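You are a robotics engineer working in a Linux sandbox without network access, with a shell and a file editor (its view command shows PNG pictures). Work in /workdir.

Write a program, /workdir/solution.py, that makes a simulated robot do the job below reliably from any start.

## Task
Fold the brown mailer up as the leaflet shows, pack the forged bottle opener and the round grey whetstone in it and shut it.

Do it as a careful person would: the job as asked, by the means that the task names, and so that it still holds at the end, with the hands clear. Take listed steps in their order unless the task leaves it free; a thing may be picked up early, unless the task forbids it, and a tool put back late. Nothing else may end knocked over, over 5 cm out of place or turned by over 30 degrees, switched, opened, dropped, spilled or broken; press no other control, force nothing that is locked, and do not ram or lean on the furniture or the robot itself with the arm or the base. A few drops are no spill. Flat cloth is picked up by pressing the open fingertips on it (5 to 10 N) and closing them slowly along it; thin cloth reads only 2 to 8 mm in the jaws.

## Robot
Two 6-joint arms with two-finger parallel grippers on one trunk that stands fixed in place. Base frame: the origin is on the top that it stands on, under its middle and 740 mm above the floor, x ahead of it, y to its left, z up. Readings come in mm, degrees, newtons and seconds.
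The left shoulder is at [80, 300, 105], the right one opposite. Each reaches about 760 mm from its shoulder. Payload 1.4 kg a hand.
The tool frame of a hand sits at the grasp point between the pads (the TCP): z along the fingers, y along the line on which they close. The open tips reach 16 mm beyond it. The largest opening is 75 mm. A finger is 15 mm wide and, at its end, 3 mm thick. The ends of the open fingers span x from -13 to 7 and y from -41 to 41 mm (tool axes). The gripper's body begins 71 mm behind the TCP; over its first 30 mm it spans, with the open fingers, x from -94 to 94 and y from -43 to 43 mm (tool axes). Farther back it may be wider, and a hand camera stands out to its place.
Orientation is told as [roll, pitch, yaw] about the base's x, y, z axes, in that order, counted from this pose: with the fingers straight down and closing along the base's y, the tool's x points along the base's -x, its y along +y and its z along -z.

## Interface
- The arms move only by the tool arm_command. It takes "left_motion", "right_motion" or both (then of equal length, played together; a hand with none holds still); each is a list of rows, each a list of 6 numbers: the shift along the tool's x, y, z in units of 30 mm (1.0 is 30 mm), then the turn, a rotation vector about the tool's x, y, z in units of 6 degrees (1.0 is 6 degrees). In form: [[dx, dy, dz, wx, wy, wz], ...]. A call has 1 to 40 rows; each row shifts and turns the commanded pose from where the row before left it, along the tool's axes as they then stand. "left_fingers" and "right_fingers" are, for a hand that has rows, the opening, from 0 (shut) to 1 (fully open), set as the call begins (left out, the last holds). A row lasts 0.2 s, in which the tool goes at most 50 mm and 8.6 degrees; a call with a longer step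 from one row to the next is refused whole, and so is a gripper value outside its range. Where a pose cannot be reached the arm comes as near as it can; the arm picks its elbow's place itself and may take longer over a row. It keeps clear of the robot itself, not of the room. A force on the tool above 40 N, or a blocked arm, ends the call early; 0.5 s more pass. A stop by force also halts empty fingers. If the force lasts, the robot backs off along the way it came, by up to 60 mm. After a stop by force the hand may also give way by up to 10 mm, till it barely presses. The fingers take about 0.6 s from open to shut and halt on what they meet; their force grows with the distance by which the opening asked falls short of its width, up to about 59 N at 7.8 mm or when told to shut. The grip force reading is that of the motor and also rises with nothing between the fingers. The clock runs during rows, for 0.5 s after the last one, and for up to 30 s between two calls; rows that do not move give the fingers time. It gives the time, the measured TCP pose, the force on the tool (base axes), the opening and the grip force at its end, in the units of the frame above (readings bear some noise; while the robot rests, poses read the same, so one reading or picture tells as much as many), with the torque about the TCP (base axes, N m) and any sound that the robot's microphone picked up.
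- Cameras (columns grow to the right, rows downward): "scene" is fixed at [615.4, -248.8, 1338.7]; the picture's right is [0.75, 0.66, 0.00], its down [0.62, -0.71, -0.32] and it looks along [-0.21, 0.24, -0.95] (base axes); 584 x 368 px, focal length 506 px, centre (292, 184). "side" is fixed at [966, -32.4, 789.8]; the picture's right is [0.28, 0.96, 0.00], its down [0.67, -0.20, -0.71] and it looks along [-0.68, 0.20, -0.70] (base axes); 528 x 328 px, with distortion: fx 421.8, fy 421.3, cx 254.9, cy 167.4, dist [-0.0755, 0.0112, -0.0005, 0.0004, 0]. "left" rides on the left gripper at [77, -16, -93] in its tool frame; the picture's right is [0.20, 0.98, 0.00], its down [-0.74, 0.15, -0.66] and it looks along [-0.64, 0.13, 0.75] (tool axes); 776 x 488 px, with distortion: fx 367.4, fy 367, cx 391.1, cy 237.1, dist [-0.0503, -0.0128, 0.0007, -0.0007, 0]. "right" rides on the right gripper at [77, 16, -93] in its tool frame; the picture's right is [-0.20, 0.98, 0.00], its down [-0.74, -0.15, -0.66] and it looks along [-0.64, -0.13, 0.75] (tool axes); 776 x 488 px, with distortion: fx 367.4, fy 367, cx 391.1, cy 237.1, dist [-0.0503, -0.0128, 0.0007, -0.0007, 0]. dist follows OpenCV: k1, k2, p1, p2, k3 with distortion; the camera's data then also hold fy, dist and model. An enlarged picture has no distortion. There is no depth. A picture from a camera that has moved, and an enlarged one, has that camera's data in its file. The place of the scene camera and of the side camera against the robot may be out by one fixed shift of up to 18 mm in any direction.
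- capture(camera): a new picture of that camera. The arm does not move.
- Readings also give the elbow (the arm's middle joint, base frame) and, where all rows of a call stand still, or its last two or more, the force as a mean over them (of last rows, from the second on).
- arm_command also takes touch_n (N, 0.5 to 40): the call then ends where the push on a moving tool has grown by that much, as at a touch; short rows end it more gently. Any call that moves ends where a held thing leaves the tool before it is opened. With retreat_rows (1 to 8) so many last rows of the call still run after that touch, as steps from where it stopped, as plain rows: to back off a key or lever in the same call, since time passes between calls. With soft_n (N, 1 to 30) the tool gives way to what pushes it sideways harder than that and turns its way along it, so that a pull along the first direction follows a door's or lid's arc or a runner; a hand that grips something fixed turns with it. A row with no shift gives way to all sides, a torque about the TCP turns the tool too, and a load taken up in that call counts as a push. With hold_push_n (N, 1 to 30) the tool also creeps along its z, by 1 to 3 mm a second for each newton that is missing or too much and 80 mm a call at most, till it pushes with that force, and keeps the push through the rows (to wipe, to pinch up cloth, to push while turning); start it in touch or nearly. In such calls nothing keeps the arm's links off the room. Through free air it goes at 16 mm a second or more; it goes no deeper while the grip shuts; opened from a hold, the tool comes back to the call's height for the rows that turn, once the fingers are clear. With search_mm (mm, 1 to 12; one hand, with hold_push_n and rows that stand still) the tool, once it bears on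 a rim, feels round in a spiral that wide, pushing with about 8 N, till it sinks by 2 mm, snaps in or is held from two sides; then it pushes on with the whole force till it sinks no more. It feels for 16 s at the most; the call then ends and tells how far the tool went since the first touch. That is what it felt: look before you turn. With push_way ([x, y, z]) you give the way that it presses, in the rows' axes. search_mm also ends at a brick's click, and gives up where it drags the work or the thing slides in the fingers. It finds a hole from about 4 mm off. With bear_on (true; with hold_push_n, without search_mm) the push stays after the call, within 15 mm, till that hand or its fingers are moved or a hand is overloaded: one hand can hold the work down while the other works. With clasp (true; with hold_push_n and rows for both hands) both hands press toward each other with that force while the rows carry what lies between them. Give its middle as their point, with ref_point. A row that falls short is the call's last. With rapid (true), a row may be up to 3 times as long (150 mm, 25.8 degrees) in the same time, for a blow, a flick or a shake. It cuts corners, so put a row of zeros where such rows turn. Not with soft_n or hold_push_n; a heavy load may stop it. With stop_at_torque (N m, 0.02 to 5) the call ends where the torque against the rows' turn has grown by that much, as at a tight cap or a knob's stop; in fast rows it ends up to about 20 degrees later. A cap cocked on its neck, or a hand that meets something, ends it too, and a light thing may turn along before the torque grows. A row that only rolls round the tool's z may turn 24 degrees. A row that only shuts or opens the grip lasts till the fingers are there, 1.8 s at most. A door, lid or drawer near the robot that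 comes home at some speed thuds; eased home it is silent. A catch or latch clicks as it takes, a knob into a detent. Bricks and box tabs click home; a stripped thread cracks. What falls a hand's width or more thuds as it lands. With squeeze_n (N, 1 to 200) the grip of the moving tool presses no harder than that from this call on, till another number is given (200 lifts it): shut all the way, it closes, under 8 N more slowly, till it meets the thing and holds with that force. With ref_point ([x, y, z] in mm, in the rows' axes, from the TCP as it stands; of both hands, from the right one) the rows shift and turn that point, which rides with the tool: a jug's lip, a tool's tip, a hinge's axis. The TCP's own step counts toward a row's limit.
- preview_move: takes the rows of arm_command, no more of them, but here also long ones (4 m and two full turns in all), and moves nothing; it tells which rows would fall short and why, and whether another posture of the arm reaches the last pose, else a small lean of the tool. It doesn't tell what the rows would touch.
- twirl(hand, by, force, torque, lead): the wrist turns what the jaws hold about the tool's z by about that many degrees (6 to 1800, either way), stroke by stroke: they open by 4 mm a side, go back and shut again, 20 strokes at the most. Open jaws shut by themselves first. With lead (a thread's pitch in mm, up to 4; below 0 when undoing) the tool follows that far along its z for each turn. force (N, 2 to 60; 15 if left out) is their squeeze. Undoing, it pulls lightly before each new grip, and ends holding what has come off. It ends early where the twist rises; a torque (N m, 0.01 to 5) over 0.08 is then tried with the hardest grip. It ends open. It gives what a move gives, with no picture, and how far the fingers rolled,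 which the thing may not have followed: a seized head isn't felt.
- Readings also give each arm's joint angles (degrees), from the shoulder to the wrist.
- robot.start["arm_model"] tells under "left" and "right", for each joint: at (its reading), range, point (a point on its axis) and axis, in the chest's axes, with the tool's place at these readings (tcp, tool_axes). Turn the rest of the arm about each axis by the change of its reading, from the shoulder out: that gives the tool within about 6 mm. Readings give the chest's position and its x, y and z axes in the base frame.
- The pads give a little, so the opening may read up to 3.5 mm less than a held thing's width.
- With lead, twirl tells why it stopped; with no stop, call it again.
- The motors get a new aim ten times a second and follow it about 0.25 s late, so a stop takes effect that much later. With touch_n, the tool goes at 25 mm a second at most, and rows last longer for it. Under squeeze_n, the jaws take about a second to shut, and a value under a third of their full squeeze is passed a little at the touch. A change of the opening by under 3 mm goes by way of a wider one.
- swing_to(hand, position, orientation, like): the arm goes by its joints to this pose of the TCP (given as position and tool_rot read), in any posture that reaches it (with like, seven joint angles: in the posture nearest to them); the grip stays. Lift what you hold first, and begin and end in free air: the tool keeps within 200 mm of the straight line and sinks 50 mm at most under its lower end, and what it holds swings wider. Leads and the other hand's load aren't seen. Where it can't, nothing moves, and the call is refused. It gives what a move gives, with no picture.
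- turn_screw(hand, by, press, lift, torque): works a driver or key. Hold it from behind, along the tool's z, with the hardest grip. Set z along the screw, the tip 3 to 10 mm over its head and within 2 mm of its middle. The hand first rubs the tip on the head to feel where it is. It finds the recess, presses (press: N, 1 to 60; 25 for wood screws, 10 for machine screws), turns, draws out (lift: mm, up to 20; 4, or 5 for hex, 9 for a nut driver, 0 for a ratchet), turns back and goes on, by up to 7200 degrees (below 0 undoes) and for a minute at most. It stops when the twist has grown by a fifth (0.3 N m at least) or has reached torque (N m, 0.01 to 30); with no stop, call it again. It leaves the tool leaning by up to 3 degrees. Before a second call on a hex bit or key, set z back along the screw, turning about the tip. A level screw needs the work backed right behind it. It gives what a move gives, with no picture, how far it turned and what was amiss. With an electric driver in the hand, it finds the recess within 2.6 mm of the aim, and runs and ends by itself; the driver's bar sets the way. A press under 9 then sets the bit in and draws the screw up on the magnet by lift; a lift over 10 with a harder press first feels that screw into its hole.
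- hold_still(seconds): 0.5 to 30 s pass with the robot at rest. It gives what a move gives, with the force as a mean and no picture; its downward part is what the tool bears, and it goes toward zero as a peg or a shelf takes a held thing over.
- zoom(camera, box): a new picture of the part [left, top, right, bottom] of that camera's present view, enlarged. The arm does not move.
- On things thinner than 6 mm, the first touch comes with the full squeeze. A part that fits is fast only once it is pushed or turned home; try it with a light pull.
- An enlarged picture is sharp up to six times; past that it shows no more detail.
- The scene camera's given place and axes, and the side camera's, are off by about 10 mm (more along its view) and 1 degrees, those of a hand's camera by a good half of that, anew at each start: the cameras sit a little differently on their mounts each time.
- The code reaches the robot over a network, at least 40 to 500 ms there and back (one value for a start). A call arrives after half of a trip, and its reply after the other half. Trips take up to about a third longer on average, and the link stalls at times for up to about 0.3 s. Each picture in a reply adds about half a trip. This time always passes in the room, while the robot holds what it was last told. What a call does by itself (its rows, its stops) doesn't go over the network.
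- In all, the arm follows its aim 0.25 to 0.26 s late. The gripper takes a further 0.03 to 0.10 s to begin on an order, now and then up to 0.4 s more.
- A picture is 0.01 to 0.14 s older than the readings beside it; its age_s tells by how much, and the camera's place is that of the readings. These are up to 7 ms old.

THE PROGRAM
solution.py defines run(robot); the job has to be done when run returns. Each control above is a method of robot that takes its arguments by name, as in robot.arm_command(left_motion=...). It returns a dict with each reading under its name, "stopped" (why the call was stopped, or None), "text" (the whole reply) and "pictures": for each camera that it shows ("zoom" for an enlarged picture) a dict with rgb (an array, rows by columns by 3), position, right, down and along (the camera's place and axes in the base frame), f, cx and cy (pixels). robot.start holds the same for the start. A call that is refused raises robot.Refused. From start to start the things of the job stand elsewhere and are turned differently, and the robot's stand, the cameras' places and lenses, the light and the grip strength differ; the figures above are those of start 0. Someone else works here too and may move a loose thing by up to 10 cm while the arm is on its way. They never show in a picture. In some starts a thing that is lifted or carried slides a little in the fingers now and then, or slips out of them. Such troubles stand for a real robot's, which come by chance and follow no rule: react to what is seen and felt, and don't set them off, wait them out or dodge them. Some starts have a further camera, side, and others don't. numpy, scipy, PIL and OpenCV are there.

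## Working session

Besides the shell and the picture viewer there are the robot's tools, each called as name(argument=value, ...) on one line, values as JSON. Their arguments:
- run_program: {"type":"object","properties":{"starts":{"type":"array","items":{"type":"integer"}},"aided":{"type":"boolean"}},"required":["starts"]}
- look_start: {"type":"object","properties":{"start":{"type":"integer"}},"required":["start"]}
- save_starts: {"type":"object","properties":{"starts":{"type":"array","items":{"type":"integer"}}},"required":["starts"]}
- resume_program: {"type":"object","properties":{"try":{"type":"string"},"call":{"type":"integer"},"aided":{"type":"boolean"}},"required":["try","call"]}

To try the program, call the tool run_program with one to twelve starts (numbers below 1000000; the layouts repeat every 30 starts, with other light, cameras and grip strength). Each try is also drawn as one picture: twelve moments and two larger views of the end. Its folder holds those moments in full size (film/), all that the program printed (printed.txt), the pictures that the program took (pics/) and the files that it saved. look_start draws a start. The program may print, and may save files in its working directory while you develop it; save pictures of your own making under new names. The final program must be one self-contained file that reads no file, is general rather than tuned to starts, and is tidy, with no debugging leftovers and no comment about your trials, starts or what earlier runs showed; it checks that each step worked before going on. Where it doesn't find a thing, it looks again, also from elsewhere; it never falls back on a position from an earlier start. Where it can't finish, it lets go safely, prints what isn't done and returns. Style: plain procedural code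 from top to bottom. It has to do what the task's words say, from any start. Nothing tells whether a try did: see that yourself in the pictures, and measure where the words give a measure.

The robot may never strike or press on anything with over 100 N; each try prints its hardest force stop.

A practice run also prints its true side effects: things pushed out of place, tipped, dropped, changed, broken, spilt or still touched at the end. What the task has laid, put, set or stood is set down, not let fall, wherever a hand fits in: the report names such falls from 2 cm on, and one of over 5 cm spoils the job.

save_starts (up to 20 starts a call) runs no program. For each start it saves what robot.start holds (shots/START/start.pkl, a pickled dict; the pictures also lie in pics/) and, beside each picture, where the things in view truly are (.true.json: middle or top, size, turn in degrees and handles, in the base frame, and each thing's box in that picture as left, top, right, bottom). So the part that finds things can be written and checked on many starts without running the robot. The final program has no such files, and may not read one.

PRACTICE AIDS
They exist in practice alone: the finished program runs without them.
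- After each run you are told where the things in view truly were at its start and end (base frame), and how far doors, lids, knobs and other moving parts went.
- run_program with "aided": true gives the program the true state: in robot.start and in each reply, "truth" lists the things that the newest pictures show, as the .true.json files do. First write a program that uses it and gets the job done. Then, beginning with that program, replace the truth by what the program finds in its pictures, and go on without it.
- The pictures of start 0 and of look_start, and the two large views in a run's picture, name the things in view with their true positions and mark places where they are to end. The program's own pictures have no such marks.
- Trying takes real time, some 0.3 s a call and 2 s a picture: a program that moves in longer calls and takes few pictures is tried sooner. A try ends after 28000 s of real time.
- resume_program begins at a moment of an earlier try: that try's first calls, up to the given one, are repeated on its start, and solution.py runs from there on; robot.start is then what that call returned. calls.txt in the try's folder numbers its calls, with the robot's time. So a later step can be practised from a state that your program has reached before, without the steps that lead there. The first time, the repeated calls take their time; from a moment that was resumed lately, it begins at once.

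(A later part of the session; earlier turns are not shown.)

run_program(starts=[200,203,214,224,210,217,218,220,229,211,212,213])

```text
start 200: the program ran to its end; ended at 647 s after 576 calls; force stops 0; side effects: none; picture: runs/080_start200/film.png
truly, at the start (base frame, mm): brown mailer middle [213.0, 68.0, 2.0], turned 165.0 degrees; forged bottle opener middle [20.0, -147.0, 9.0], turned 89.0 degrees; brown mailer inside top [212.0, 64.0, 3.0], turned 165.0 degrees; round grey whetstone middle [482.0, 346.0, 9.0], turned -72.0 degrees; brown mailer left front ear middle [347.0, 116.0, 2.0], turned to -0.0 degrees (shut 90.0, open 0.0); brown mailer left lid wing middle [276.0, -117.0, 2.0], turned to 0.0 degrees (shut 90.0, open 0.0); brown mailer front wall middle [233.0, 147.0, 2.0], turned to -0.0 degrees (shut 90.0, open 0.0); brown mailer left outer wall middle [336.0, 35.0, 2.0], turned to -0.0 degrees (shut 90.0, open 0.0); brown mailer left wall top middle [368.0, 27.0, 2.0], turned to 0.0 degrees (shut 90.0, open 0.0); leaflet middle [238.0, 552.0, 133.0], turned 47.0 degrees; brown mailer left back ear middle [306.0, -40.0, 2.0], turned to 0.0 degrees (shut 90.0, open 0.0); brown mailer left inner wall middle [399.0, 19.0, 2.0], turned to 0.0 degrees (shut 90.0, open 0.0); brown mailer tuck flap middle [152.0, -164.0, 2.0], turned to -0.0 degrees (shut 90.0, open 0.0); brown mailer right front ear middle [119.0, 175.0, 2.0], turned to -0.0 degrees (shut 90.0, open 0.0); brown mailer lid middle [172.0, -90.0, 2.0], turned to -0.0 degrees (shut 90.0, open 0.0); brown mailer back wall middle [192.0, -12.0, 2.0], turned to -0.0 degrees (shut 90.0, open 0.0)
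truly, at the end (base frame, mm): brown mailer middle [220.0, 90.0, 2.0], turned 170.0 degrees; forged bottle opener middle [222.0, -131.0, 12.0], turned -30.0 degrees; brown mailer inside top [219.0, 86.0, 3.0], turned 170.0 degrees; round grey whetstone middle [482.0, 346.0, 9.0], turned -72.0 degrees; brown mailer left front ear middle [350.0, 150.0, 2.0], turned to 0.1 degrees (shut 90.0, open 0.0); leaflet middle [238.0, 552.0, 133.0], turned 47.0 degrees; brown mailer front wall middle [234.0, 171.0, 2.0], turned to 0.0 degrees (shut 90.0, open 0.0); brown mailer left outer wall middle [346.0, 68.0, 2.0], turned to 0.1 degrees (shut 90.0, open 0.0); brown mailer left wall top middle [378.0, 63.0, 2.0], turned to 0.0 degrees (shut 90.0, open 0.0); brown mailer left inner wall middle [410.0, 57.0, 2.0], turned to 0.0 degrees (shut 90.0, open 0.0); brown mailer left lid wing middle [299.0, -89.0, 2.0], turned to 0.2 degrees (shut 90.0, open 0.0)
truly, parts that move: brown mailer left front ear turns from 90 (shut) to 0 (open) degrees: -0 at the start, -0 to 0.1 on the way, 0.1 at the end; brown mailer left lid wing turns from 90 (shut) to 0 (open) degrees: 0 at the start, 0 to 0.3 on the way, 0.2 at the end; brown mailer front wall turns from 90 (shut) to 0 (open) degrees: -0 at the start, -0 to -0 on the way, 0 at the end; brown mailer left outer wall turns from 90 (shut) to 0 (open) degrees: -0 at the start, -0 to 0.1 on the way, 0.1 at the end; brown mailer left wall top turns from 90 (shut) to 0 (open) degrees: 0 at the start, 0 to 0 on the way, 0 at the end; brown mailer left back ear turns from 90 (shut) to 0 (open) degrees: 0 at the start, 0 to 0.5 on the way, 0.5 at the end; brown mailer left inner wall turns from 90 (shut) to 0 (open) degrees: 0 at the start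, 0 to 0 on the way, 0 at the end; brown mailer tuck flap turns from 90 (shut) to 0 (open) degrees: -0 at the start, -0.1 to 0.3 on the way, 0 at the end
Trouble: a move was stopped: out of reach.
Trouble: the bottle opener is still in the way.
Trouble: the bottle opener is still in the way.
Trouble: the bottle opener is still in the way.
Not done: set the bottle opener aside; set the whetstone aside; slide the mailer into place; lift the front wall; raise the front and back walls; turn the right ears in; turn the left ears in; lock the right side wall; lock the left side wall; set the tray straight; pack the bottle opener; pack the whetstone; crease the lid's wings; fold the right wing in; fold the left wing in; fold the tuck; shut the lid.

start 203: the program ran to its end; ended at 978 s after 490 calls; force stops 0; side effects: none; picture: runs/080_start203/film.png
truly, at the start (base frame, mm): brown mailer middle [358.0, 116.0, 2.0], turned 22.0 degrees; forged bottle opener middle [153.0, -24.0, 9.0], turned 120.0 degrees; brown mailer inside top [357.0, 120.0, 3.0], turned 22.0 degrees; round grey whetstone middle [680.0, 334.0, 9.0], turned 178.0 degrees; leaflet middle [369.0, 616.0, 133.0], turned 48.0 degrees; brown mailer left front ear middle [278.0, -2.0, 2.0], turned to -0.0 degrees (shut 90.0, open 0.0); brown mailer tuck flap middle [270.0, 339.0, 2.0], turned to -0.0 degrees (shut 90.0, open 0.0); brown mailer front wall middle [388.0, 40.0, 2.0], turned to -0.0 degrees (shut 90.0, open 0.0); brown mailer right front ear middle [498.0, 85.0, 2.0], turned to -0.0 degrees (shut 90.0, open 0.0); brown mailer left outer wall middle [239.0, 69.0, 2.0], turned to -0.0 degrees (shut 90.0, open 0.0); brown mailer left wall top middle [209.0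, 57.0, 2.0], turned to 0.0 degrees (shut 90.0, open 0.0); brown mailer lid middle [299.0, 267.0, 2.0], turned to -0.0 degrees (shut 90.0, open 0.0); brown mailer left inner wall middle [179.0, 45.0, 2.0], turned to 0.0 degrees (shut 90.0, open 0.0); brown mailer left lid wing middle [198.0, 228.0, 2.0], turned to 0.0 degrees (shut 90.0, open 0.0); brown mailer right lid wing middle [400.0, 308.0, 2.0], turned to 0.0 degrees (shut 90.0, open 0.0)
truly, at the end (base frame, mm): brown mailer middle [222.0, -2.0, 2.0], turned -91.0 degrees; forged bottle opener middle [211.0, -1.0, 12.0], turned 75.0 degrees; brown mailer inside top [226.0, -2.0, 3.0], turned -91.0 degrees; round grey whetstone middle [239.0, -36.0, 12.0], turned 173.0 degrees; brown mailer left wall top middle [224.0, 94.0, 60.0], turned to 93.1 degrees (shut 90.0, open 0.0); brown mailer right wall top middle [220.0, -97.0, 60.0], turned to 92.7 degrees (shut 90.0, open 0.0); brown mailer left outer wall middle [224.0, 97.0, 31.0], turned to 89.5 degrees (shut 90.0, open 0.0); brown mailer left back ear middle [253.0, 93.0, 29.0], turned to 89.5 degrees (shut 90.0, open 0.0); brown mailer right outer wall middle [220.0, -100.0, 31.0], turned to 89.5 degrees (shut 90.0, open 0.0); brown mailer left lid wing middle [223.0, 85.0, 41.0], turned to 91.4 degrees (shut 90.0, open 0.0); brown mailer left inner wall middle [224.0, 90.0, 31.0], turned to 86.2 degrees (shut 90.0, open 0.0); brown mailer right back ear middle [249.0, -97.0, 29.0], turned to 89.5 degrees (shut 90.0, open 0.0); brown mailer left front ear middle [194.0, 94.0, 30.0], turned to 89.4 degrees (shut 90.0, open 0.0); brown mailer right inner wall middle [220.0, -93.0, 31.0], turned to 86.6 degrees (shut 90.0, open 0.0); brown mailer right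 lid wing middle [220.0, -87.0, 41.0], turned to 95.0 degrees (shut 90.0, open 0.0); brown mailer right front ear middle [190.0, -96.0, 30.0], turned to 89.4 degrees (shut 90.0, open 0.0)
truly, parts that move: brown mailer left front ear turns from 90 (shut) to 0 (open) degrees: -0 at the start, -0.1 to 151.3 on the way, 89.4 at the end; brown mailer tuck flap turns from 90 (shut) to 0 (open) degrees: -0 at the start, -8.7 to 147.4 on the way, 93 at the end; brown mailer front wall turns from 90 (shut) to 0 (open) degrees: -0 at the start, -2.1 to 133.2 on the way, 89.2 at the end; brown mailer right front ear turns from 90 (shut) to 0 (open) degrees: -0 at the start, -0 to 140.1 on the way, 89.4 at the end; brown mailer left outer wall turns from 90 (shut) to 0 (open) degrees: -0 at the start, -0.1 to 90.4 on the way, 89.5 at the end; brown mailer left wall top turns from 90 (shut) to 0 (open) degrees: 0 at the start, -0.1 to 98.9 on the way, 93.1 at the end; brown mailer lid turns from 90 (shut) to 0 (open) degrees: -0 at the start, -3.3 to 86.8 on the way, 86.8 at the end; brown mailer left inner wall turns from 90 (shut) to 0 (open) degrees: 0 at the start, -0.3 to 115.4 on the way, 86.2 at the end
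The mailer is folded, packed and shut.

start 214: the program ran to its end; ended at 1004 s after 512 calls; force stops 0; side effects: none; picture: runs/080_start214/film.png
truly, at the start (base frame, mm): brown mailer middle [171.0, -89.0, 2.0], turned 83.0 degrees; forged bottle opener middle [152.0, -447.0, 9.0], turned 9.0 degrees; brown mailer inside top [167.0, -88.0, 3.0], turned 83.0 degrees; round grey whetstone middle [24.0, 115.0, 9.0], turned 121.0 degrees; brown mailer left front ear middle [237.0, -216.0, 2.0], turned to -0.0 degrees (shut 90.0, open 0.0); brown mailer front wall middle [252.0, -99.0, 2.0], turned to -0.0 degrees (shut 90.0, open 0.0); brown mailer left inner wall middle [148.0, -281.0, 2.0], turned to 0.0 degrees (shut 90.0, open 0.0); brown mailer left wall top middle [152.0, -249.0, 2.0], turned to 0.0 degrees (shut 90.0, open 0.0); brown mailer left outer wall middle [156.0, -216.0, 2.0], turned to -0.0 degrees (shut 90.0, open 0.0); brown mailer right inner wall middle [194.0, 103.0, 2.0], turned to 0.0 degrees (shut 90.0, open 0.0); brown mailer right wall top middle [191.0, 71.0, 2.0], turned to 0.0 degrees (shut 90.0, open 0.0); brown mailer right front ear middle [265.0, 18.0, 2.0], turned to -0.0 degrees (shut 90.0, open 0.0); brown mailer right outer wall middle [187.0, 38.0, 2.0], turned to -0.0 degrees (shut 90.0, open 0.0); brown mailer left back ear middle [77.0, -196.0, 2.0], turned to 0.0 degrees (shut 90.0, open 0.0); brown mailer back wall middle [90.0, -79.0, 2.0], turned to -0.0 degrees (shut 90.0, open 0.0); brown mailer right back ear middle [105.0, 38.0, 2.0], turned to 0.0 degrees (shut 90.0, open 0.0)
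truly, at the end (base frame, mm): brown mailer middle [254.0, 6.0, 2.0], turned -91.0 degrees; forged bottle opener middle [239.0, 31.0, 12.0], turned 75.0 degrees; brown mailer inside top [258.0, 6.0, 3.0], turned -91.0 degrees; round grey whetstone middle [261.0, -37.0, 12.0], turned -50.0 degrees; brown mailer left wall top middle [256.0, 101.0, 60.0], turned to 92.9 degrees (shut 90.0, open 0.0); brown mailer right wall top middle [251.0, -89.0, 61.0], turned to 89.3 degrees (shut 90.0, open 0.0); brown mailer left outer wall middle [256.0, 105.0, 31.0], turned to 89.5 degrees (shut 90.0, open 0.0); brown mailer right outer wall middle [251.0, -92.0, 31.0], turned to 89.5 degrees (shut 90.0, open 0.0); brown mailer left back ear middle [285.0, 101.0, 29.0], turned to 89.5 degrees (shut 90.0, open 0.0); brown mailer right back ear middle [280.0, -90.0, 29.0], turned to 89.5 degrees (shut 90.0, open 0.0); brown mailer left inner wall middle [256.0, 98.0, 31.0], turned to 86.4 degrees (shut 90.0, open 0.0); brown mailer left lid wing middle [255.0, 92.0, 40.0], turned to 92.3 degrees (shut 90.0, open 0.0); brown mailer right inner wall middle [251.0, -85.0, 32.0], turned to 90.0 degrees (shut 90.0, open 0.0); brown mailer right lid wing middle [251.0, -80.0, 40.0], turned to 93.1 degrees (shut 90.0, open 0.0); brown mailer left front ear middle [226.0, 102.0, 30.0], turned to 89.4 degrees (shut 90.0, open 0.0); brown mailer right front ear middle [221.0, -88.0, 30.0], turned to 89.4 degrees (shut 90.0, open 0.0)
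truly, parts that move: brown mailer left front ear turns from 90 (shut) to 0 (open) degrees: -0 at the start, -1.4 to 139.2 on the way, 89.4 at the end; brown mailer front wall turns from 90 (shut) to 0 (open) degrees: -0 at the start, -10.3 to 135 on the way, 88.9 at the end; brown mailer left inner wall turns from 90 (shut) to 0 (open) degrees: 0 at the start, 0 to 115 on the way, 86.4 at the end; brown mailer left wall top turns from 90 (shut) to 0 (open) degrees: 0 at the start, 0 to 98.1 on the way, 92.9 at the end; brown mailer left outer wall turns from 90 (shut) to 0 (open) degrees: -0 at the start, -0.2 to 90.4 on the way, 89.5 at the end; brown mailer right inner wall turns from 90 (shut) to 0 (open) degrees: 0 at the start, 0 to 116.6 on the way, 90 at the end; brown mailer right wall top turns from 90 (shut) to 0 (open) degrees: 0 at the start, 0 to 94 on the way, 89.3 at the end; brown mailer right front ear turns from 90 (shut) to 0 (open) degrees: -0 at the start, -1.4 to 141.7 on the way, 89.4 at the end
The mailer is folded, packed and shut.

start 224: the program ran to its end; ended at 1060 s after 625 calls; force stops 0; side effects: none; picture: runs/080_start224/film.png
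truly, at the start (base frame, mm): brown mailer middle [406.0, 73.0, 2.0], turned 26.0 degrees; forged bottle opener middle [61.0, -53.0, 9.0], turned 45.0 degrees; brown mailer inside top [404.0, 76.0, 3.0], turned 26.0 degrees; round grey whetstone middle [652.0, 276.0, 9.0], turned -3.0 degrees; brown mailer right lid wing middle [433.0, 267.0, 2.0], turned to 0.0 degrees (shut 90.0, open 0.0); brown mailer tuck flap middle [302.0, 288.0, 2.0], turned to -0.0 degrees (shut 90.0, open 0.0); brown mailer lid middle [335.0, 219.0, 2.0], turned to -0.0 degrees (shut 90.0, open 0.0); brown mailer right back ear middle [477.0, 197.0, 2.0], turned to 0.0 degrees (shut 90.0, open 0.0); brown mailer back wall middle [370.0, 147.0, 2.0], turned to -0.0 degrees (shut 90.0, open 0.0); brown mailer left lid wing middle [238.0, 172.0, 2.0], turned to 0.0 degrees (shut 90.0, open 0.0); brown mailer right outer wall middle [521.0, 128.0, 2.0], turned to -0.0 degrees (shut 90.0, open 0.0); brown mailer right wall top middle [551.0, 143.0, 2.0], turned to 0.0 degrees (shut 90.0, open 0.0); brown mailer right inner wall middle [580.0, 157.0, 2.0], turned to 0.0 degrees (shut 90.0, open 0.0); brown mailer left back ear middle [265.0, 94.0, 2.0], turned to 0.0 degrees (shut 90.0, open 0.0); brown mailer left front ear middle [335.0, -51.0, 2.0], turned to -0.0 degrees (shut 90.0, open 0.0); leaflet middle [396.0, 588.0, 133.0], turned 59.0 degrees
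truly, at the end (base frame, mm): brown mailer middle [247.0, -7.0, 2.0], turned -94.0 degrees; forged bottle opener middle [230.0, -8.0, 12.0], turned 71.0 degrees; brown mailer inside top [251.0, -7.0, 3.0], turned -94.0 degrees; round grey whetstone middle [255.0, -52.0, 12.0], turned 0.0 degrees; brown mailer left wall top middle [254.0, 88.0, 60.0], turned to 93.2 degrees (shut 90.0, open 0.0); brown mailer right wall top middle [239.0, -102.0, 60.0], turned to 93.3 degrees (shut 90.0, open 0.0); brown mailer left outer wall middle [254.0, 91.0, 31.0], turned to 89.5 degrees (shut 90.0, open 0.0); brown mailer right outer wall middle [239.0, -105.0, 31.0], turned to 89.5 degrees (shut 90.0, open 0.0); brown mailer left back ear middle [283.0, 86.0, 29.0], turned to 89.5 degrees (shut 90.0, open 0.0); brown mailer right back ear middle [268.0, -104.0, 29.0], turned to 89.5 degrees (shut 90.0, open 0.0); brown mailer left inner wall middle [254.0, 84.0, 31.0], turned to 86.1 degrees (shut 90.0, open 0.0); brown mailer right inner wall middle [239.0, -98.0, 31.0], turned to 86.0 degrees (shut 90.0, open 0.0); brown mailer left lid wing middle [254.0, 80.0, 37.0], turned to 90.8 degrees (shut 90.0, open 0.0); brown mailer left front ear middle [224.0, 90.0, 30.0], turned to 89.4 degrees (shut 90.0, open 0.0); brown mailer right lid wing middle [241.0, -93.0, 37.0], turned to 91.2 degrees (shut 90.0, open 0.0); brown mailer right front ear middle [209.0, -99.0, 30.0], turned to 89.4 degrees (shut 90.0, open 0.0)
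truly, parts that move: brown mailer right lid wing turns from 90 (shut) to 0 (open) degrees: 0 at the start, -2.5 to 154.5 on the way, 91.2 at the end; brown mailer tuck flap turns from 90 (shut) to 0 (open) degrees: -0 at the start, -10.9 to 123.8 on the way, 88.2 at the end; brown mailer lid turns from 90 (shut) to 0 (open) degrees: -0 at the start, -4 to 91.4 on the way, 91.4 at the end; brown mailer right back ear turns from 90 (shut) to 0 (open) degrees: 0 at the start, -1.4 to 144.7 on the way, 89.5 at the end; brown mailer back wall turns from 90 (shut) to 0 (open) degrees: -0 at the start, -0.1 to 138.3 on the way, 91.3 at the end; brown mailer left lid wing turns from 90 (shut) to 0 (open) degrees: 0 at the start, -1.7 to 153.5 on the way, 90.8 at the end; brown mailer right outer wall turns from 90 (shut) to 0 (open) degrees: -0 at the start, -2.6 to 90.4 on the way, 89.5 at the end; brown mailer right wall top turns from 90 (shut) to 0 (open) degrees: 0 at the start, -0.1 to 99.2 on the way, 93.3 at the end
The mailer is folded, packed and shut.

start 210: the program ran to its end; ended at 1127 s after 504 calls; force stops 1, the hardest at 40 N; side effects: none; picture: runs/080_start210/film.png
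truly, at the start (base frame, mm): brown mailer middle [356.0, 37.0, 2.0], turned 20.0 degrees; forged bottle opener middle [63.0, -116.0, 9.0], turned -3.0 degrees; brown mailer inside top [355.0, 40.0, 3.0], turned 20.0 degrees; round grey whetstone middle [494.0, 295.0, 9.0], turned 43.0 degrees; brown mailer right lid wing middle [402.0, 227.0, 2.0], turned to 0.0 degrees (shut 90.0, open 0.0); brown mailer tuck flap middle [274.0, 261.0, 2.0], turned to -0.0 degrees (shut 90.0, open 0.0); brown mailer lid middle [300.0, 189.0, 2.0], turned to -0.0 degrees (shut 90.0, open 0.0); brown mailer right back ear middle [439.0, 153.0, 2.0], turned to 0.0 degrees (shut 90.0, open 0.0); brown mailer back wall middle [328.0, 114.0, 2.0], turned to -0.0 degrees (shut 90.0, open 0.0); leaflet middle [288.0, 508.0, 133.0], turned 28.0 degrees; brown mailer right outer wall middle [476.0, 81.0, 2.0], turned to -0.0 degrees (shut 90.0, open 0.0); brown mailer right wall top middle [507.0, 92.0, 2.0], turned to 0.0 degrees (shut 90.0, open 0.0); brown mailer right inner wall middle [538.0, 103.0, 2.0], turned to 0.0 degrees (shut 90.0, open 0.0); brown mailer left lid wing middle [198.0, 152.0, 2.0], turned to 0.0 degrees (shut 90.0, open 0.0); brown mailer left front ear middle [274.0, -80.0, 2.0], turned to -0.0 degrees (shut 90.0, open 0.0); brown mailer front wall middle [385.0, -40.0, 2.0], turned to -0.0 degrees (shut 90.0, open 0.0)
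truly, at the end (base frame, mm): brown mailer middle [241.0, -7.0, 2.0], turned -90.0 degrees; forged bottle opener middle [231.0, -31.0, 12.0], turned -76.0 degrees; brown mailer inside top [245.0, -7.0, 3.0], turned -90.0 degrees; round grey whetstone middle [252.0, 36.0, 12.0], turned 152.0 degrees; brown mailer left wall top middle [241.0, 88.0, 60.0], turned to 92.1 degrees (shut 90.0, open 0.0); brown mailer right wall top middle [242.0, -102.0, 60.0], turned to 92.8 degrees (shut 90.0, open 0.0); brown mailer left outer wall middle [240.0, 92.0, 31.0], turned to 89.5 degrees (shut 90.0, open 0.0); brown mailer right outer wall middle [242.0, -106.0, 31.0], turned to 89.5 degrees (shut 90.0, open 0.0); brown mailer left back ear middle [269.0, 88.0, 29.0], turned to 89.5 degrees (shut 90.0, open 0.0); brown mailer right back ear middle [271.0, -102.0, 29.0], turned to 89.5 degrees (shut 90.0, open 0.0); brown mailer left lid wing middle [240.0, 80.0, 39.0], turned to 90.6 degrees (shut 90.0, open 0.0); brown mailer left inner wall middle [241.0, 84.0, 31.0], turned to 87.2 degrees (shut 90.0, open 0.0); brown mailer right inner wall middle [242.0, -98.0, 31.0], turned to 86.5 degrees (shut 90.0, open 0.0); brown mailer right lid wing middle [241.0, -93.0, 39.0], turned to 92.3 degrees (shut 90.0, open 0.0); brown mailer left front ear middle [211.0, 88.0, 30.0], turned to 89.4 degrees (shut 90.0, open 0.0); brown mailer right front ear middle [212.0, -102.0, 30.0], turned to 89.4 degrees (shut 90.0, open 0.0)
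truly, parts that move: brown mailer right lid wing turns from 90 (shut) to 0 (open) degrees: 0 at the start, -2.6 to 155.7 on the way, 92.3 at the end; brown mailer tuck flap turns from 90 (shut) to 0 (open) degrees: -0 at the start, -5.9 to 131.4 on the way, 91.2 at the end; brown mailer lid turns from 90 (shut) to 0 (open) degrees: -0 at the start, -4.6 to 88.4 on the way, 88.4 at the end; brown mailer right back ear turns from 90 (shut) to 0 (open) degrees: 0 at the start, -1 to 138.5 on the way, 89.5 at the end; brown mailer back wall turns from 90 (shut) to 0 (open) degrees: -0 at the start, -0 to 138.1 on the way, 91.3 at the end; brown mailer right outer wall turns from 90 (shut) to 0 (open) degrees: -0 at the start, -2.8 to 90.4 on the way, 89.5 at the end; brown mailer right wall top turns from 90 (shut) to 0 (open) degrees: 0 at the start, 0 to 98.8 on the way, 92.8 at the end; brown mailer right inner wall turns from 90 (shut) to 0 (open) degrees: 0 at the start, 0 to 118.8 on the way, 86.5 at the end
The mailer is folded, packed and shut.

start 217: the program ran to its end; ended at 1078 s after 568 calls; force stops 0; side effects: none; picture: runs/080_start217/film.png
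truly, at the start (base frame, mm): brown mailer middle [328.0, 0.0, 2.0], turned 33.0 degrees; forged bottle opener middle [111.0, -176.0, 9.0], turned -59.0 degrees; brown mailer inside top [326.0, 3.0, 3.0], turned 33.0 degrees; round grey whetstone middle [532.0, 331.0, 9.0], turned -74.0 degrees; leaflet middle [280.0, 506.0, 133.0], turned 28.0 degrees; brown mailer left front ear middle [273.0, -132.0, 2.0], turned to -0.0 degrees (shut 90.0, open 0.0); brown mailer front wall middle [372.0, -69.0, 2.0], turned to -0.0 degrees (shut 90.0, open 0.0); brown mailer left outer wall middle [220.0, -70.0, 2.0], turned to -0.0 degrees (shut 90.0, open 0.0); brown mailer left wall top middle [193.0, -88.0, 2.0], turned to 0.0 degrees (shut 90.0, open 0.0); brown mailer left inner wall middle [166.0, -105.0, 2.0], turned to 0.0 degrees (shut 90.0, open 0.0); brown mailer right front ear middle [471.0, -4.0, 2.0], turned to -0.0 degrees (shut 90.0, open 0.0); brown mailer left back ear middle [185.0, 3.0, 2.0], turned to 0.0 degrees (shut 90.0, open 0.0); brown mailer right outer wall middle [435.0, 69.0, 2.0], turned to -0.0 degrees (shut 90.0, open 0.0); brown mailer back wall middle [283.0, 69.0, 2.0], turned to -0.0 degrees (shut 90.0, open 0.0); brown mailer right wall top middle [463.0, 87.0, 2.0], turned to 0.0 degrees (shut 90.0, open 0.0); brown mailer right inner wall middle [490.0, 105.0, 2.0], turned to 0.0 degrees (shut 90.0, open 0.0)
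truly, at the end (base frame, mm): brown mailer middle [219.0, 54.0, 2.0], turned -83.0 degrees; forged bottle opener middle [217.0, 30.0, 12.0], turned -69.0 degrees; brown mailer inside top [223.0, 54.0, 3.0], turned -83.0 degrees; round grey whetstone middle [233.0, 89.0, 12.0], turned -71.0 degrees; brown mailer left wall top middle [202.0, 185.0, 52.0], turned to 49.2 degrees (shut 90.0, open 0.0); brown mailer left inner wall middle [206.0, 156.0, 60.0], turned to 69.5 degrees (shut 90.0, open 0.0); brown mailer left lid wing middle [235.0, 141.0, 109.0], turned to 96.3 degrees (shut 90.0, open 0.0); brown mailer left outer wall middle [204.0, 169.0, 25.0], turned to 53.2 degrees (shut 90.0, open 0.0); brown mailer left back ear middle [237.0, 154.0, 30.0], turned to 85.1 degrees (shut 90.0, open 0.0); brown mailer left front ear middle [175.0, 146.0, 31.0], turned to 83.5 degrees (shut 90.0, open 0.0); brown mailer right lid wing middle [256.0, -29.0, 109.0], turned to 92.1 degrees (shut 90.0, open 0.0); brown mailer right wall top middle [231.0, -41.0, 61.0], turned to 90.6 degrees (shut 90.0, open 0.0); brown mailer right outer wall middle [231.0, -44.0, 31.0], turned to 89.5 degrees (shut 90.0, open 0.0); brown mailer right back ear middle [261.0, -37.0, 30.0], turned to 89.4 degrees (shut 90.0, open 0.0); brown mailer right inner wall middle [231.0, -37.0, 31.0], turned to 88.7 degrees (shut 90.0, open 0.0); brown mailer right front ear middle [199.0, -45.0, 31.0], turned to 89.4 degrees (shut 90.0, open 0.0)
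truly, parts that move: brown mailer left front ear turns from 90 (shut) to 0 (open) degrees: -0 at the start, -7.3 to 148.2 on the way, 83.5 at the end; brown mailer front wall turns from 90 (shut) to 0 (open) degrees: -0 at the start, -0 to 138.3 on the way, 87.5 at the end; brown mailer left outer wall turns from 90 (shut) to 0 (open) degrees: -0 at the start, -0.1 to 90.4 on the way, 53.2 at the end; brown mailer left wall top turns from 90 (shut) to 0 (open) degrees: 0 at the start, 0 to 99.2 on the way, 49.2 at the end; brown mailer left inner wall turns from 90 (shut) to 0 (open) degrees: 0 at the start, 0 to 119.1 on the way, 69.5 at the end; brown mailer right front ear turns from 90 (shut) to 0 (open) degrees: -0 at the start, -7.3 to 142.6 on the way, 89.4 at the end; brown mailer left back ear turns from 90 (shut) to 0 (open) degrees: 0 at the start, -0.1 to 142.4 on the way, 85.1 at the end; brown mailer right outer wall turns from 90 (shut) to 0 (open) degrees: -0 at the start, -2.3 to 90.5 on the way, 89.5 at the end
Trouble: the lid does not look shut.
The mailer is folded, packed and shut.

start 218: the program ran to its end; ended at 935 s after 489 calls; force stops 0; side effects: none; picture: runs/080_start218/film.png
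truly, at the start (base frame, mm): brown mailer middle [461.0, 159.0, 2.0], turned 38.0 degrees; forged bottle opener middle [163.0, -116.0, 9.0], turned -122.0 degrees; brown mailer inside top [459.0, 162.0, 3.0], turned 38.0 degrees; round grey whetstone middle [681.0, 385.0, 9.0], turned 21.0 degrees; leaflet middle [281.0, 515.0, 133.0], turned 28.0 degrees; brown mailer left front ear middle [418.0, 23.0, 2.0], turned to -0.0 degrees (shut 90.0, open 0.0); brown mailer tuck flap middle [313.0, 348.0, 2.0], turned to -0.0 degrees (shut 90.0, open 0.0); brown mailer left inner wall middle [309.0, 40.0, 2.0], turned to 0.0 degrees (shut 90.0, open 0.0); brown mailer left wall top middle [335.0, 60.0, 2.0], turned to 0.0 degrees (shut 90.0, open 0.0); brown mailer left outer wall middle [361.0, 80.0, 2.0], turned to -0.0 degrees (shut 90.0, open 0.0); brown mailer front wall middle [512.0, 95.0, 2.0], turned to -0.0 degrees (shut 90.0, open 0.0); brown mailer lid middle [361.0, 287.0, 2.0], turned to -0.0 degrees (shut 90.0, open 0.0); brown mailer right lid wing middle [446.0, 354.0, 2.0], turned to 0.0 degrees (shut 90.0, open 0.0)
truly, at the end (base frame, mm): brown mailer middle [249.0, -5.0, 2.0], turned -88.0 degrees; forged bottle opener middle [243.0, -29.0, 12.0], turned -76.0 degrees; brown mailer inside top [253.0, -5.0, 3.0], turned -88.0 degrees; round grey whetstone middle [264.0, 27.0, 20.0], turned 16.0 degrees; brown mailer left wall top middle [246.0, 90.0, 61.0], turned to 91.0 degrees (shut 90.0, open 0.0); brown mailer right wall top middle [253.0, -100.0, 60.0], turned to 91.6 degrees (shut 90.0, open 0.0); brown mailer left outer wall middle [246.0, 93.0, 31.0], turned to 89.5 degrees (shut 90.0, open 0.0); brown mailer right outer wall middle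 [253.0, -104.0, 31.0], turned to 89.5 degrees (shut 90.0, open 0.0); brown mailer left back ear middle [275.0, 91.0, 29.0], turned to 89.5 degrees (shut 90.0, open 0.0); brown mailer left inner wall middle [246.0, 86.0, 31.0], turned to 88.3 degrees (shut 90.0, open 0.0); brown mailer left lid wing middle [246.0, 81.0, 39.0], turned to 91.2 degrees (shut 90.0, open 0.0); brown mailer right back ear middle [282.0, -99.0, 29.0], turned to 89.5 degrees (shut 90.0, open 0.0); brown mailer left front ear middle [216.0, 89.0, 30.0], turned to 89.4 degrees (shut 90.0, open 0.0); brown mailer right lid wing middle [252.0, -92.0, 39.0], turned to 90.3 degrees (shut 90.0, open 0.0); brown mailer right inner wall middle [253.0, -97.0, 31.0], turned to 87.7 degrees (shut 90.0, open 0.0); brown mailer right front ear middle [223.0, -101.0, 30.0], turned to 89.4 degrees (shut 90.0, open 0.0)
truly, parts that move: brown mailer left front ear turns from 90 (shut) to 0 (open) degrees: -0 at the start, -0 to 145.4 on the way, 89.4 at the end; brown mailer tuck flap turns from 90 (shut) to 0 (open) degrees: -0 at the start, -1 to 132.1 on the way, 91.2 at the end; brown mailer left inner wall turns from 90 (shut) to 0 (open) degrees: 0 at the start, 0 to 117.9 on the way, 88.3 at the end; brown mailer left wall top turns from 90 (shut) to 0 (open) degrees: 0 at the start, 0 to 98 on the way, 91 at the end; brown mailer left outer wall turns from 90 (shut) to 0 (open) degrees: -0 at the start, -0 to 90.4 on the way, 89.5 at the end; brown mailer front wall turns from 90 (shut) to 0 (open) degrees: -0 at the start, -1.7 to 132.8 on the way, 89.1 at the end; brown mailer lid turns from 90 (shut) to 0 (open) degrees: -0 at the start, -4.9 to 88.4 on the way, 88.4 at the end; brown mailer right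 lid wing turns from 90 (shut) to 0 (open) degrees: 0 at the start, -0.3 to 152.5 on the way, 90.3 at the end
The mailer is folded, packed and shut.

start 220: the program ran to its end; ended at 1132 s after 588 calls; force stops 1, the hardest at 40 N; side effects: none; picture: runs/080_start220/film.png
truly, at the start (base frame, mm): brown mailer middle [395.0, 111.0, 2.0], turned 63.0 degrees; forged bottle opener middle [168.0, 24.0, 9.0], turned -69.0 degrees; brown mailer inside top [391.0, 112.0, 3.0], turned 63.0 degrees; round grey whetstone middle [652.0, 352.0, 9.0], turned 17.0 degrees; leaflet middle [389.0, 589.0, 133.0], turned 30.0 degrees; brown mailer left inner wall middle [307.0, -61.0, 2.0], turned to 0.0 degrees (shut 90.0, open 0.0); brown mailer left front ear middle [413.0, -31.0, 2.0], turned to -0.0 degrees (shut 90.0, open 0.0); brown mailer left wall top middle [321.0, -33.0, 2.0], turned to 0.0 degrees (shut 90.0, open 0.0); brown mailer left outer wall middle [336.0, -3.0, 2.0], turned to -0.0 degrees (shut 90.0, open 0.0); brown mailer left back ear middle [269.0, 42.0, 2.0], turned to 0.0 degrees (shut 90.0, open 0.0); brown mailer front wall middle [467.0, 73.0, 2.0], turned to -0.0 degrees (shut 90.0, open 0.0); brown mailer right lid wing middle [299.0, 281.0, 2.0], turned to 0.0 degrees (shut 90.0, open 0.0); brown mailer left lid wing middle [200.0, 88.0, 2.0], turned to 0.0 degrees (shut 90.0, open 0.0); brown mailer tuck flap middle [182.0, 219.0, 2.0], turned to -0.0 degrees (shut 90.0, open 0.0)
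truly, at the end (base frame, mm): brown mailer middle [238.0, 3.0, 2.0], turned -92.0 degrees; forged bottle opener middle [225.0, -20.0, 12.0], turned -80.0 degrees; brown mailer inside top [242.0, 3.0, 3.0], turned -92.0 degrees; round grey whetstone middle [253.0, 35.0, 12.0], turned 12.0 degrees; brown mailer right wall top middle [235.0, -92.0, 60.0], turned to 92.0 degrees (shut 90.0, open 0.0); brown mailer left wall top middle [240.0, 98.0, 60.0], turned to 93.0 degrees (shut 90.0, open 0.0); leaflet middle [389.0, 589.0, 133.0], turned 30.0 degrees; brown mailer right back ear middle [264.0, -93.0, 29.0], turned to 89.5 degrees (shut 90.0, open 0.0); brown mailer right lid wing middle [232.0, -83.0, 50.0], turned to 92.6 degrees (shut 90.0, open 0.0); brown mailer left lid wing middle [237.0, 90.0, 50.0], turned to 91.3 degrees (shut 90.0, open 0.0); brown mailer left back ear middle [269.0, 98.0, 29.0], turned to 89.5 degrees (shut 90.0, open 0.0); brown mailer right outer wall middle [235.0, -95.0, 31.0], turned to 89.5 degrees (shut 90.0, open 0.0); brown mailer left outer wall middle [241.0, 102.0, 31.0], turned to 89.5 degrees (shut 90.0, open 0.0); brown mailer right inner wall middle [235.0, -88.0, 31.0], turned to 87.3 degrees (shut 90.0, open 0.0); brown mailer left inner wall middle [240.0, 95.0, 31.0], turned to 86.3 degrees (shut 90.0, open 0.0); brown mailer right front ear middle [205.0, -91.0, 30.0], turned to 89.4 degrees (shut 90.0, open 0.0)
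truly, parts that move: brown mailer left inner wall turns from 90 (shut) to 0 (open) degrees: 0 at the start, 0 to 119.5 on the way, 86.3 at the end; brown mailer left front ear turns from 90 (shut) to 0 (open) degrees: -0 at the start, -4.2 to 142.4 on the way, 89.4 at the end; brown mailer left wall top turns from 90 (shut) to 0 (open) degrees: 0 at the start, 0 to 98.7 on the way, 93 at the end; brown mailer left outer wall turns from 90 (shut) to 0 (open) degrees: -0 at the start, -0.1 to 90.4 on the way, 89.5 at the end; brown mailer left back ear turns from 90 (shut) to 0 (open) degrees: 0 at the start, -0.1 to 140.3 on the way, 89.5 at the end; brown mailer front wall turns from 90 (shut) to 0 (open) degrees: -0 at the start, -4 to 136.8 on the way, 89 at the end; brown mailer right lid wing turns from 90 (shut) to 0 (open) degrees: 0 at the start, -3 to 156.8 on the way, 92.6 at the end; brown mailer left lid wing turns from 90 (shut) to 0 (open) degrees: 0 at the start, -1.7 to 154.7 on the way, 91.3 at the end
Trouble: the lid does not look shut.
Trouble: the lid does not look shut.
Trouble: the lid does not look shut.
Trouble: the lid does not look shut.
Not done: shut the lid.

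start 229: the program ran to its end; ended at 1004 s after 465 calls; force stops 0; side effects: none; picture: runs/080_start229/film.png
truly, at the start (base frame, mm): brown mailer middle [313.0, 119.0, 2.0], turned -96.0 degrees; forged bottle opener middle [209.0, -138.0, 9.0], turned 3.0 degrees; brown mailer inside top [317.0, 119.0, 3.0], turned -96.0 degrees; round grey whetstone middle [703.0, 391.0, 9.0], turned -40.0 degrees; brown mailer left inner wall middle [334.0, 311.0, 2.0], turned to 0.0 degrees (shut 90.0, open 0.0); brown mailer left wall top middle [330.0, 279.0, 2.0], turned to 0.0 degrees (shut 90.0, open 0.0); brown mailer left back ear middle [406.0, 227.0, 2.0], turned to 0.0 degrees (shut 90.0, open 0.0); brown mailer left outer wall middle [327.0, 246.0, 2.0], turned to -0.0 degrees (shut 90.0, open 0.0); brown mailer left lid wing middle [486.0, 209.0, 2.0], turned to 0.0 degrees (shut 90.0, open 0.0); brown mailer left front ear middle [246.0, 245.0, 2.0], turned to -0.0 degrees (shut 90.0, open 0.0); brown mailer back wall middle [394.0, 110.0, 2.0], turned to -0.0 degrees (shut 90.0, open 0.0); brown mailer lid middle [474.0, 101.0, 2.0], turned to -0.0 degrees (shut 90.0, open 0.0); brown mailer front wall middle [231.0, 128.0, 2.0], turned to -0.0 degrees (shut 90.0, open 0.0); brown mailer right inner wall middle [291.0, -73.0, 2.0], turned to 0.0 degrees (shut 90.0, open 0.0); brown mailer tuck flap middle [550.0, 93.0, 2.0], turned to -0.0 degrees (shut 90.0, open 0.0); brown mailer right wall top middle [295.0, -41.0, 2.0], turned to 0.0 degrees (shut 90.0, open 0.0)
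truly, at the end (base frame, mm): brown mailer middle [239.0, -4.0, 2.0], turned -92.0 degrees; forged bottle opener middle [229.0, -28.0, 12.0], turned -77.0 degrees; brown mailer inside top [243.0, -4.0, 3.0], turned -92.0 degrees; round grey whetstone middle [251.0, 21.0, 20.0], turned -52.0 degrees; brown mailer left wall top middle [241.0, 91.0, 60.0], turned to 93.2 degrees (shut 90.0, open 0.0); brown mailer right wall top middle [236.0, -99.0, 60.0], turned to 92.4 degrees (shut 90.0, open 0.0); brown mailer left outer wall middle [242.0, 95.0, 31.0], turned to 89.5 degrees (shut 90.0, open 0.0); brown mailer right outer wall middle [236.0, -102.0, 31.0], turned to 89.5 degrees (shut 90.0, open 0.0); brown mailer left back ear middle [270.0, 91.0, 29.0], turned to 89.5 degrees (shut 90.0, open 0.0); brown mailer right back ear middle [265.0, -100.0, 29.0], turned to 89.5 degrees (shut 90.0, open 0.0); brown mailer left inner wall middle [241.0, 88.0, 31.0], turned to 86.1 degrees (shut 90.0, open 0.0); brown mailer left lid wing middle [241.0, 82.0, 39.0], turned to 92.1 degrees (shut 90.0, open 0.0); brown mailer right inner wall middle [236.0, -95.0, 31.0], turned to 86.9 degrees (shut 90.0, open 0.0); brown mailer right lid wing middle [236.0, -90.0, 39.0], turned to 92.8 degrees (shut 90.0, open 0.0); brown mailer left front ear middle [212.0, 92.0, 30.0], turned to 89.4 degrees (shut 90.0, open 0.0); brown mailer right front ear middle [206.0, -98.0, 30.0], turned to 89.4 degrees (shut 90.0, open 0.0)
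truly, parts that move: brown mailer left inner wall turns from 90 (shut) to 0 (open) degrees: 0 at the start, 0 to 119.7 on the way, 86.1 at the end; brown mailer left wall top turns from 90 (shut) to 0 (open) degrees: 0 at the start, 0 to 98.7 on the way, 93.2 at the end; brown mailer left back ear turns from 90 (shut) to 0 (open) degrees: 0 at the start, 0 to 141.2 on the way, 89.5 at the end; brown mailer left outer wall turns from 90 (shut) to 0 (open) degrees: -0 at the start, -0.2 to 90.5 on the way, 89.5 at the end; brown mailer left lid wing turns from 90 (shut) to 0 (open) degrees: 0 at the start, 0 to 155.2 on the way, 92.1 at the end; brown mailer left front ear turns from 90 (shut) to 0 (open) degrees: -0 at the start, -0.8 to 153 on the way, 89.4 at the end; brown mailer back wall turns from 90 (shut) to 0 (open) degrees: -0 at the start, -0.1 to 138.6 on the way, 91.2 at the end; brown mailer lid turns from 90 (shut) to 0 (open) degrees: -0 at the start, -4.5 to 88.5 on the way, 88.5 at the end
The mailer is folded, packed and shut.

start 211: the simulator could not run this start; take another

start 212: the program ran to its end; ended at 1078 s after 497 calls; force stops 0; side effects: none; picture: runs/080_start212/film.png
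truly, at the start (base frame, mm): brown mailer middle [375.0, 115.0, 2.0], turned 79.0 degrees; forged bottle opener middle [114.0, -110.0, 9.0], turned 117.0 degrees; brown mailer inside top [371.0, 116.0, 3.0], turned 79.0 degrees; round grey whetstone middle [602.0, 342.0, 9.0], turned -89.0 degrees; brown mailer right inner wall middle [412.0, 305.0, 2.0], turned to 0.0 degrees (shut 90.0, open 0.0); brown mailer right wall top middle [406.0, 273.0, 2.0], turned to 0.0 degrees (shut 90.0, open 0.0); brown mailer right outer wall middle [399.0, 241.0, 2.0], turned to -0.0 degrees (shut 90.0, open 0.0); brown mailer right back ear middle [318.0, 247.0, 2.0], turned to 0.0 degrees (shut 90.0, open 0.0); brown mailer right front ear middle [477.0, 216.0, 2.0], turned to -0.0 degrees (shut 90.0, open 0.0); brown mailer right lid wing middle [236.0, 253.0, 2.0], turned to 0.0 degrees (shut 90.0, open 0.0); brown mailer back wall middle [294.0, 131.0, 2.0], turned to -0.0 degrees (shut 90.0, open 0.0); brown mailer front wall middle [455.0, 100.0, 2.0], turned to -0.0 degrees (shut 90.0, open 0.0); brown mailer left inner wall middle [338.0, -74.0, 2.0], turned to 0.0 degrees (shut 90.0, open 0.0); brown mailer lid middle [215.0, 146.0, 2.0], turned to -0.0 degrees (shut 90.0, open 0.0); leaflet middle [359.0, 562.0, 133.0], turned 32.0 degrees; brown mailer left wall top middle [344.0, -42.0, 2.0], turned to 0.0 degrees (shut 90.0, open 0.0)
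truly, at the end (base frame, mm): brown mailer middle [258.0, -2.0, 2.0], turned -91.0 degrees; forged bottle opener middle [248.0, 12.0, 12.0], turned 75.0 degrees; brown mailer inside top [262.0, -2.0, 3.0], turned -91.0 degrees; round grey whetstone middle [270.0, -50.0, 12.0], turned -101.0 degrees; brown mailer right wall top middle [256.0, -97.0, 61.0], turned to 90.8 degrees (shut 90.0, open 0.0); brown mailer left wall top middle [260.0, 94.0, 60.0], turned to 92.4 degrees (shut 90.0, open 0.0); brown mailer right outer wall middle [256.0, -100.0, 31.0], turned to 89.5 degrees (shut 90.0, open 0.0); brown mailer left outer wall middle [260.0, 97.0, 31.0], turned to 89.5 degrees (shut 90.0, open 0.0); brown mailer right back ear middle [285.0, -97.0, 29.0], turned to 89.5 degrees (shut 90.0, open 0.0); brown mailer left back ear middle [289.0, 93.0, 29.0], turned to 89.5 degrees (shut 90.0, open 0.0); brown mailer right inner wall middle [256.0, -93.0, 31.0], turned to 88.5 degrees (shut 90.0, open 0.0); brown mailer left inner wall middle [260.0, 90.0, 31.0], turned to 86.9 degrees (shut 90.0, open 0.0); brown mailer right lid wing middle [257.0, -87.0, 37.0], turned to 94.0 degrees (shut 90.0, open 0.0); brown mailer right front ear middle [226.0, -96.0, 30.0], turned to 89.4 degrees (shut 90.0, open 0.0); brown mailer left front ear middle [230.0, 94.0, 30.0], turned to 89.4 degrees (shut 90.0, open 0.0); brown mailer left lid wing middle [260.0, 84.0, 37.0], turned to 94.8 degrees (shut 90.0, open 0.0)
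truly, parts that move: brown mailer right inner wall turns from 90 (shut) to 0 (open) degrees: 0 at the start, 0 to 119.1 on the way, 88.5 at the end; brown mailer right wall top turns from 90 (shut) to 0 (open) degrees: 0 at the start, 0 to 98.3 on the way, 90.8 at the end; brown mailer right outer wall turns from 90 (shut) to 0 (open) degrees: -0 at the start, -2.7 to 90.5 on the way, 89.5 at the end; brown mailer right back ear turns from 90 (shut) to 0 (open) degrees: 0 at the start, -3.1 to 151.5 on the way, 89.5 at the end; brown mailer right front ear turns from 90 (shut) to 0 (open) degrees: -0 at the start, -6.2 to 141 on the way, 89.4 at the end; brown mailer right lid wing turns from 90 (shut) to 0 (open) degrees: 0 at the start, 0 to 158.8 on the way, 94 at the end; brown mailer back wall turns from 90 (shut) to 0 (open) degrees: -0 at the start, -0.1 to 139.4 on the way, 91.3 at the end; brown mailer front wall turns from 90 (shut) to 0 (open) degrees: -0 at the start, -8.5 to 137.8 on the way, 89 at the end
The mailer is folded, packed and shut.

start 213: the program ran to its end; ended at 1037 s after 502 calls; force stops 0; side effects: none; picture: runs/080_start213/film.png
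truly, at the start (base frame, mm): brown mailer middle [362.0, 213.0, 2.0], turned 75.0 degrees; forged bottle opener middle [224.0, -74.0, 9.0], turned -151.0 degrees; brown mailer inside top [358.0, 214.0, 3.0], turned 75.0 degrees; round grey whetstone middle [612.0, 291.0, 9.0], turned -126.0 degrees; brown mailer right outer wall middle [396.0, 336.0, 2.0], turned to -0.0 degrees (shut 90.0, open 0.0); brown mailer right front ear middle [471.0, 305.0, 2.0], turned to -0.0 degrees (shut 90.0, open 0.0); brown mailer right wall top middle [404.0, 368.0, 2.0], turned to 0.0 degrees (shut 90.0, open 0.0); brown mailer right back ear middle [315.0, 348.0, 2.0], turned to 0.0 degrees (shut 90.0, open 0.0); brown mailer right inner wall middle [413.0, 399.0, 2.0], turned to 0.0 degrees (shut 90.0, open 0.0); brown mailer front wall middle [441.0, 191.0, 2.0], turned to -0.0 degrees (shut 90.0, open 0.0); brown mailer back wall middle [282.0, 235.0, 2.0], turned to -0.0 degrees (shut 90.0, open 0.0); brown mailer right lid wing middle [233.0, 361.0, 2.0], turned to 0.0 degrees (shut 90.0, open 0.0); brown mailer lid middle [205.0, 256.0, 2.0], turned to -0.0 degrees (shut 90.0, open 0.0); brown mailer left front ear middle [408.0, 78.0, 2.0], turned to -0.0 degrees (shut 90.0, open 0.0); brown mailer left outer wall middle [328.0, 89.0, 2.0], turned to -0.0 degrees (shut 90.0, open 0.0); brown mailer left back ear middle [253.0, 121.0, 2.0], turned to 0.0 degrees (shut 90.0, open 0.0)
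truly, at the end (base frame, mm): brown mailer middle [244.0, -1.0, 2.0], turned -95.0 degrees; forged bottle opener middle [230.0, -25.0, 12.0], turned -82.0 degrees; brown mailer inside top [248.0, -2.0, 3.0], turned -95.0 degrees; round grey whetstone middle [261.0, 36.0, 12.0], turned -129.0 degrees; brown mailer left wall top middle [252.0, 93.0, 60.0], turned to 92.4 degrees (shut 90.0, open 0.0); brown mailer right wall top middle [235.0, -96.0, 60.0], turned to 92.7 degrees (shut 90.0, open 0.0); brown mailer left outer wall middle [252.0, 97.0, 31.0], turned to 89.5 degrees (shut 90.0, open 0.0); brown mailer right outer wall middle [235.0, -100.0, 31.0], turned to 89.5 degrees (shut 90.0, open 0.0); brown mailer left back ear middle [281.0, 91.0, 29.0], turned to 89.5 degrees (shut 90.0, open 0.0); brown mailer right back ear middle [264.0, -99.0, 29.0], turned to 89.5 degrees (shut 90.0, open 0.0); brown mailer left lid wing middle [251.0, 86.0, 39.0], turned to 88.9 degrees (shut 90.0, open 0.0); brown mailer left inner wall middle [252.0, 90.0, 31.0], turned to 86.9 degrees (shut 90.0, open 0.0); brown mailer right inner wall middle [235.0, -93.0, 31.0], turned to 86.6 degrees (shut 90.0, open 0.0); brown mailer right lid wing middle [236.0, -87.0, 39.0], turned to 92.0 degrees (shut 90.0, open 0.0); brown mailer left front ear middle [222.0, 96.0, 30.0], turned to 89.4 degrees (shut 90.0, open 0.0); brown mailer right front ear middle [205.0, -94.0, 30.0], turned to 89.4 degrees (shut 90.0, open 0.0)
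truly, parts that move: brown mailer right outer wall turns from 90 (shut) to 0 (open) degrees: -0 at the start, -2.5 to 90.4 on the way, 89.5 at the end; brown mailer right front ear turns from 90 (shut) to 0 (open) degrees: -0 at the start, -0 to 146.2 on the way, 89.4 at the end; brown mailer right wall top turns from 90 (shut) to 0 (open) degrees: 0 at the start, 0 to 99.2 on the way, 92.7 at the end; brown mailer right back ear turns from 90 (shut) to 0 (open) degrees: 0 at the start, -0.8 to 143.9 on the way, 89.5 at the end; brown mailer right inner wall turns from 90 (shut) to 0 (open) degrees: 0 at the start, 0 to 114.3 on the way, 86.6 at the end; brown mailer front wall turns from 90 (shut) to 0 (open) degrees: -0 at the start, -0 to 133.4 on the way, 89.1 at the end; brown mailer back wall turns from 90 (shut) to 0 (open) degrees: -0 at the start, -0.1 to 137.9 on the way, 91.3 at the end; brown mailer right lid wing turns from 90 (shut) to 0 (open) degrees: 0 at the start, -2.9 to 155.9 on the way, 92 at the end
The mailer is folded, packed and shut.
```

```bash
cd /workdir; ls runs | grep -E "^08"; cmp solution.py bak/080/solution.py && echo same; ls runs/080_start217 runs/080_start217/film | tr '\n' ' '; ls runs/080_start220/pics | grep png | tr '\n' ' '
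```

```text
080_start200
080_start203
080_start210
080_start212
080_start213
080_start214
080_start217
080_start218
080_start220
080_start224
080_start229
same
runs/080_start217: calls.txt film film.png pics printed.txt solution.py  runs/080_start217/film: 00_0s.png 01_30s.png 02_85s.png 03_126s.png 04_164s.png 05_229s.png 06_344s.png 07_446s.png 08_557s.png 09_690s.png 10_943s.png 11_1078s.png 000_left.png 000_right.png 000_scene.png 000_side.png 001_scene.png 002_side.png 007_left.png 008_left.png 013_right.png 014_right.png 018_scene.png 019_side.png 020_scene.png 021_side.png 024_left.png 025_scene.png 029_left.png 030_scene.png 034_left.png 035_scene.png 039_left.png 040_scene.png 044_right.png 045_scene.png 049_right.png 050_scene.png 054_right.png 055_scene.png 059_right.png 060_scene.png 069_left.png 087_left.png 093_scene.png 094_left.png 096_left.png 097_right.png 103_scene.png 104_left.png 106_left.png 107_right.png 113_scene.png 114_left.png 116_left.png 117_right.png 123_scene.png 124_left.png 126_left.png 127_right.png 133_scene.png 134_left.png 136_right.png 137_left.png 142_scene.png 143_right.png 146_right.png 149_right.png 160_right.png 162_right.png 170_right.png 173_left.png 177_right.png 193_left.png 207_left.png 212_right.png 218_right.png 222_left.png 225_right.png 229_right.png 231_right.png 234_right.png 239_right.png 242_left.png 246_left.png 248_left.png 251_left.png 256_left.png 261_right.png 275_left.png 277_left.png 305_right.png 308_right.png 313_left.png 327_right.png 354_left.png 356_left.png 372_left.png 380_left.png 390_left.png 398_left.png 406_left.png 416_left.png 418_right.png 419_left.png 430_right.png 431_left.png 433_left.png 439_right.png 453_right.png 459_right.png 465_left.png 479_left.png 485_left.png 488_right.png 496_right.png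 509_left.png 511_left.png 512_right.png 550_left.png 551_right.png 561_scene.png 563_left.png 564_right.png 566_left.png 575_left.png 576_right.png 587_scene.png 589_left.png 590_right.png 592_left.png 601_left.png 602_right.png 613_scene.png 615_left.png 616_right.png 618_left.png 627_left.png 628_right.png 
```

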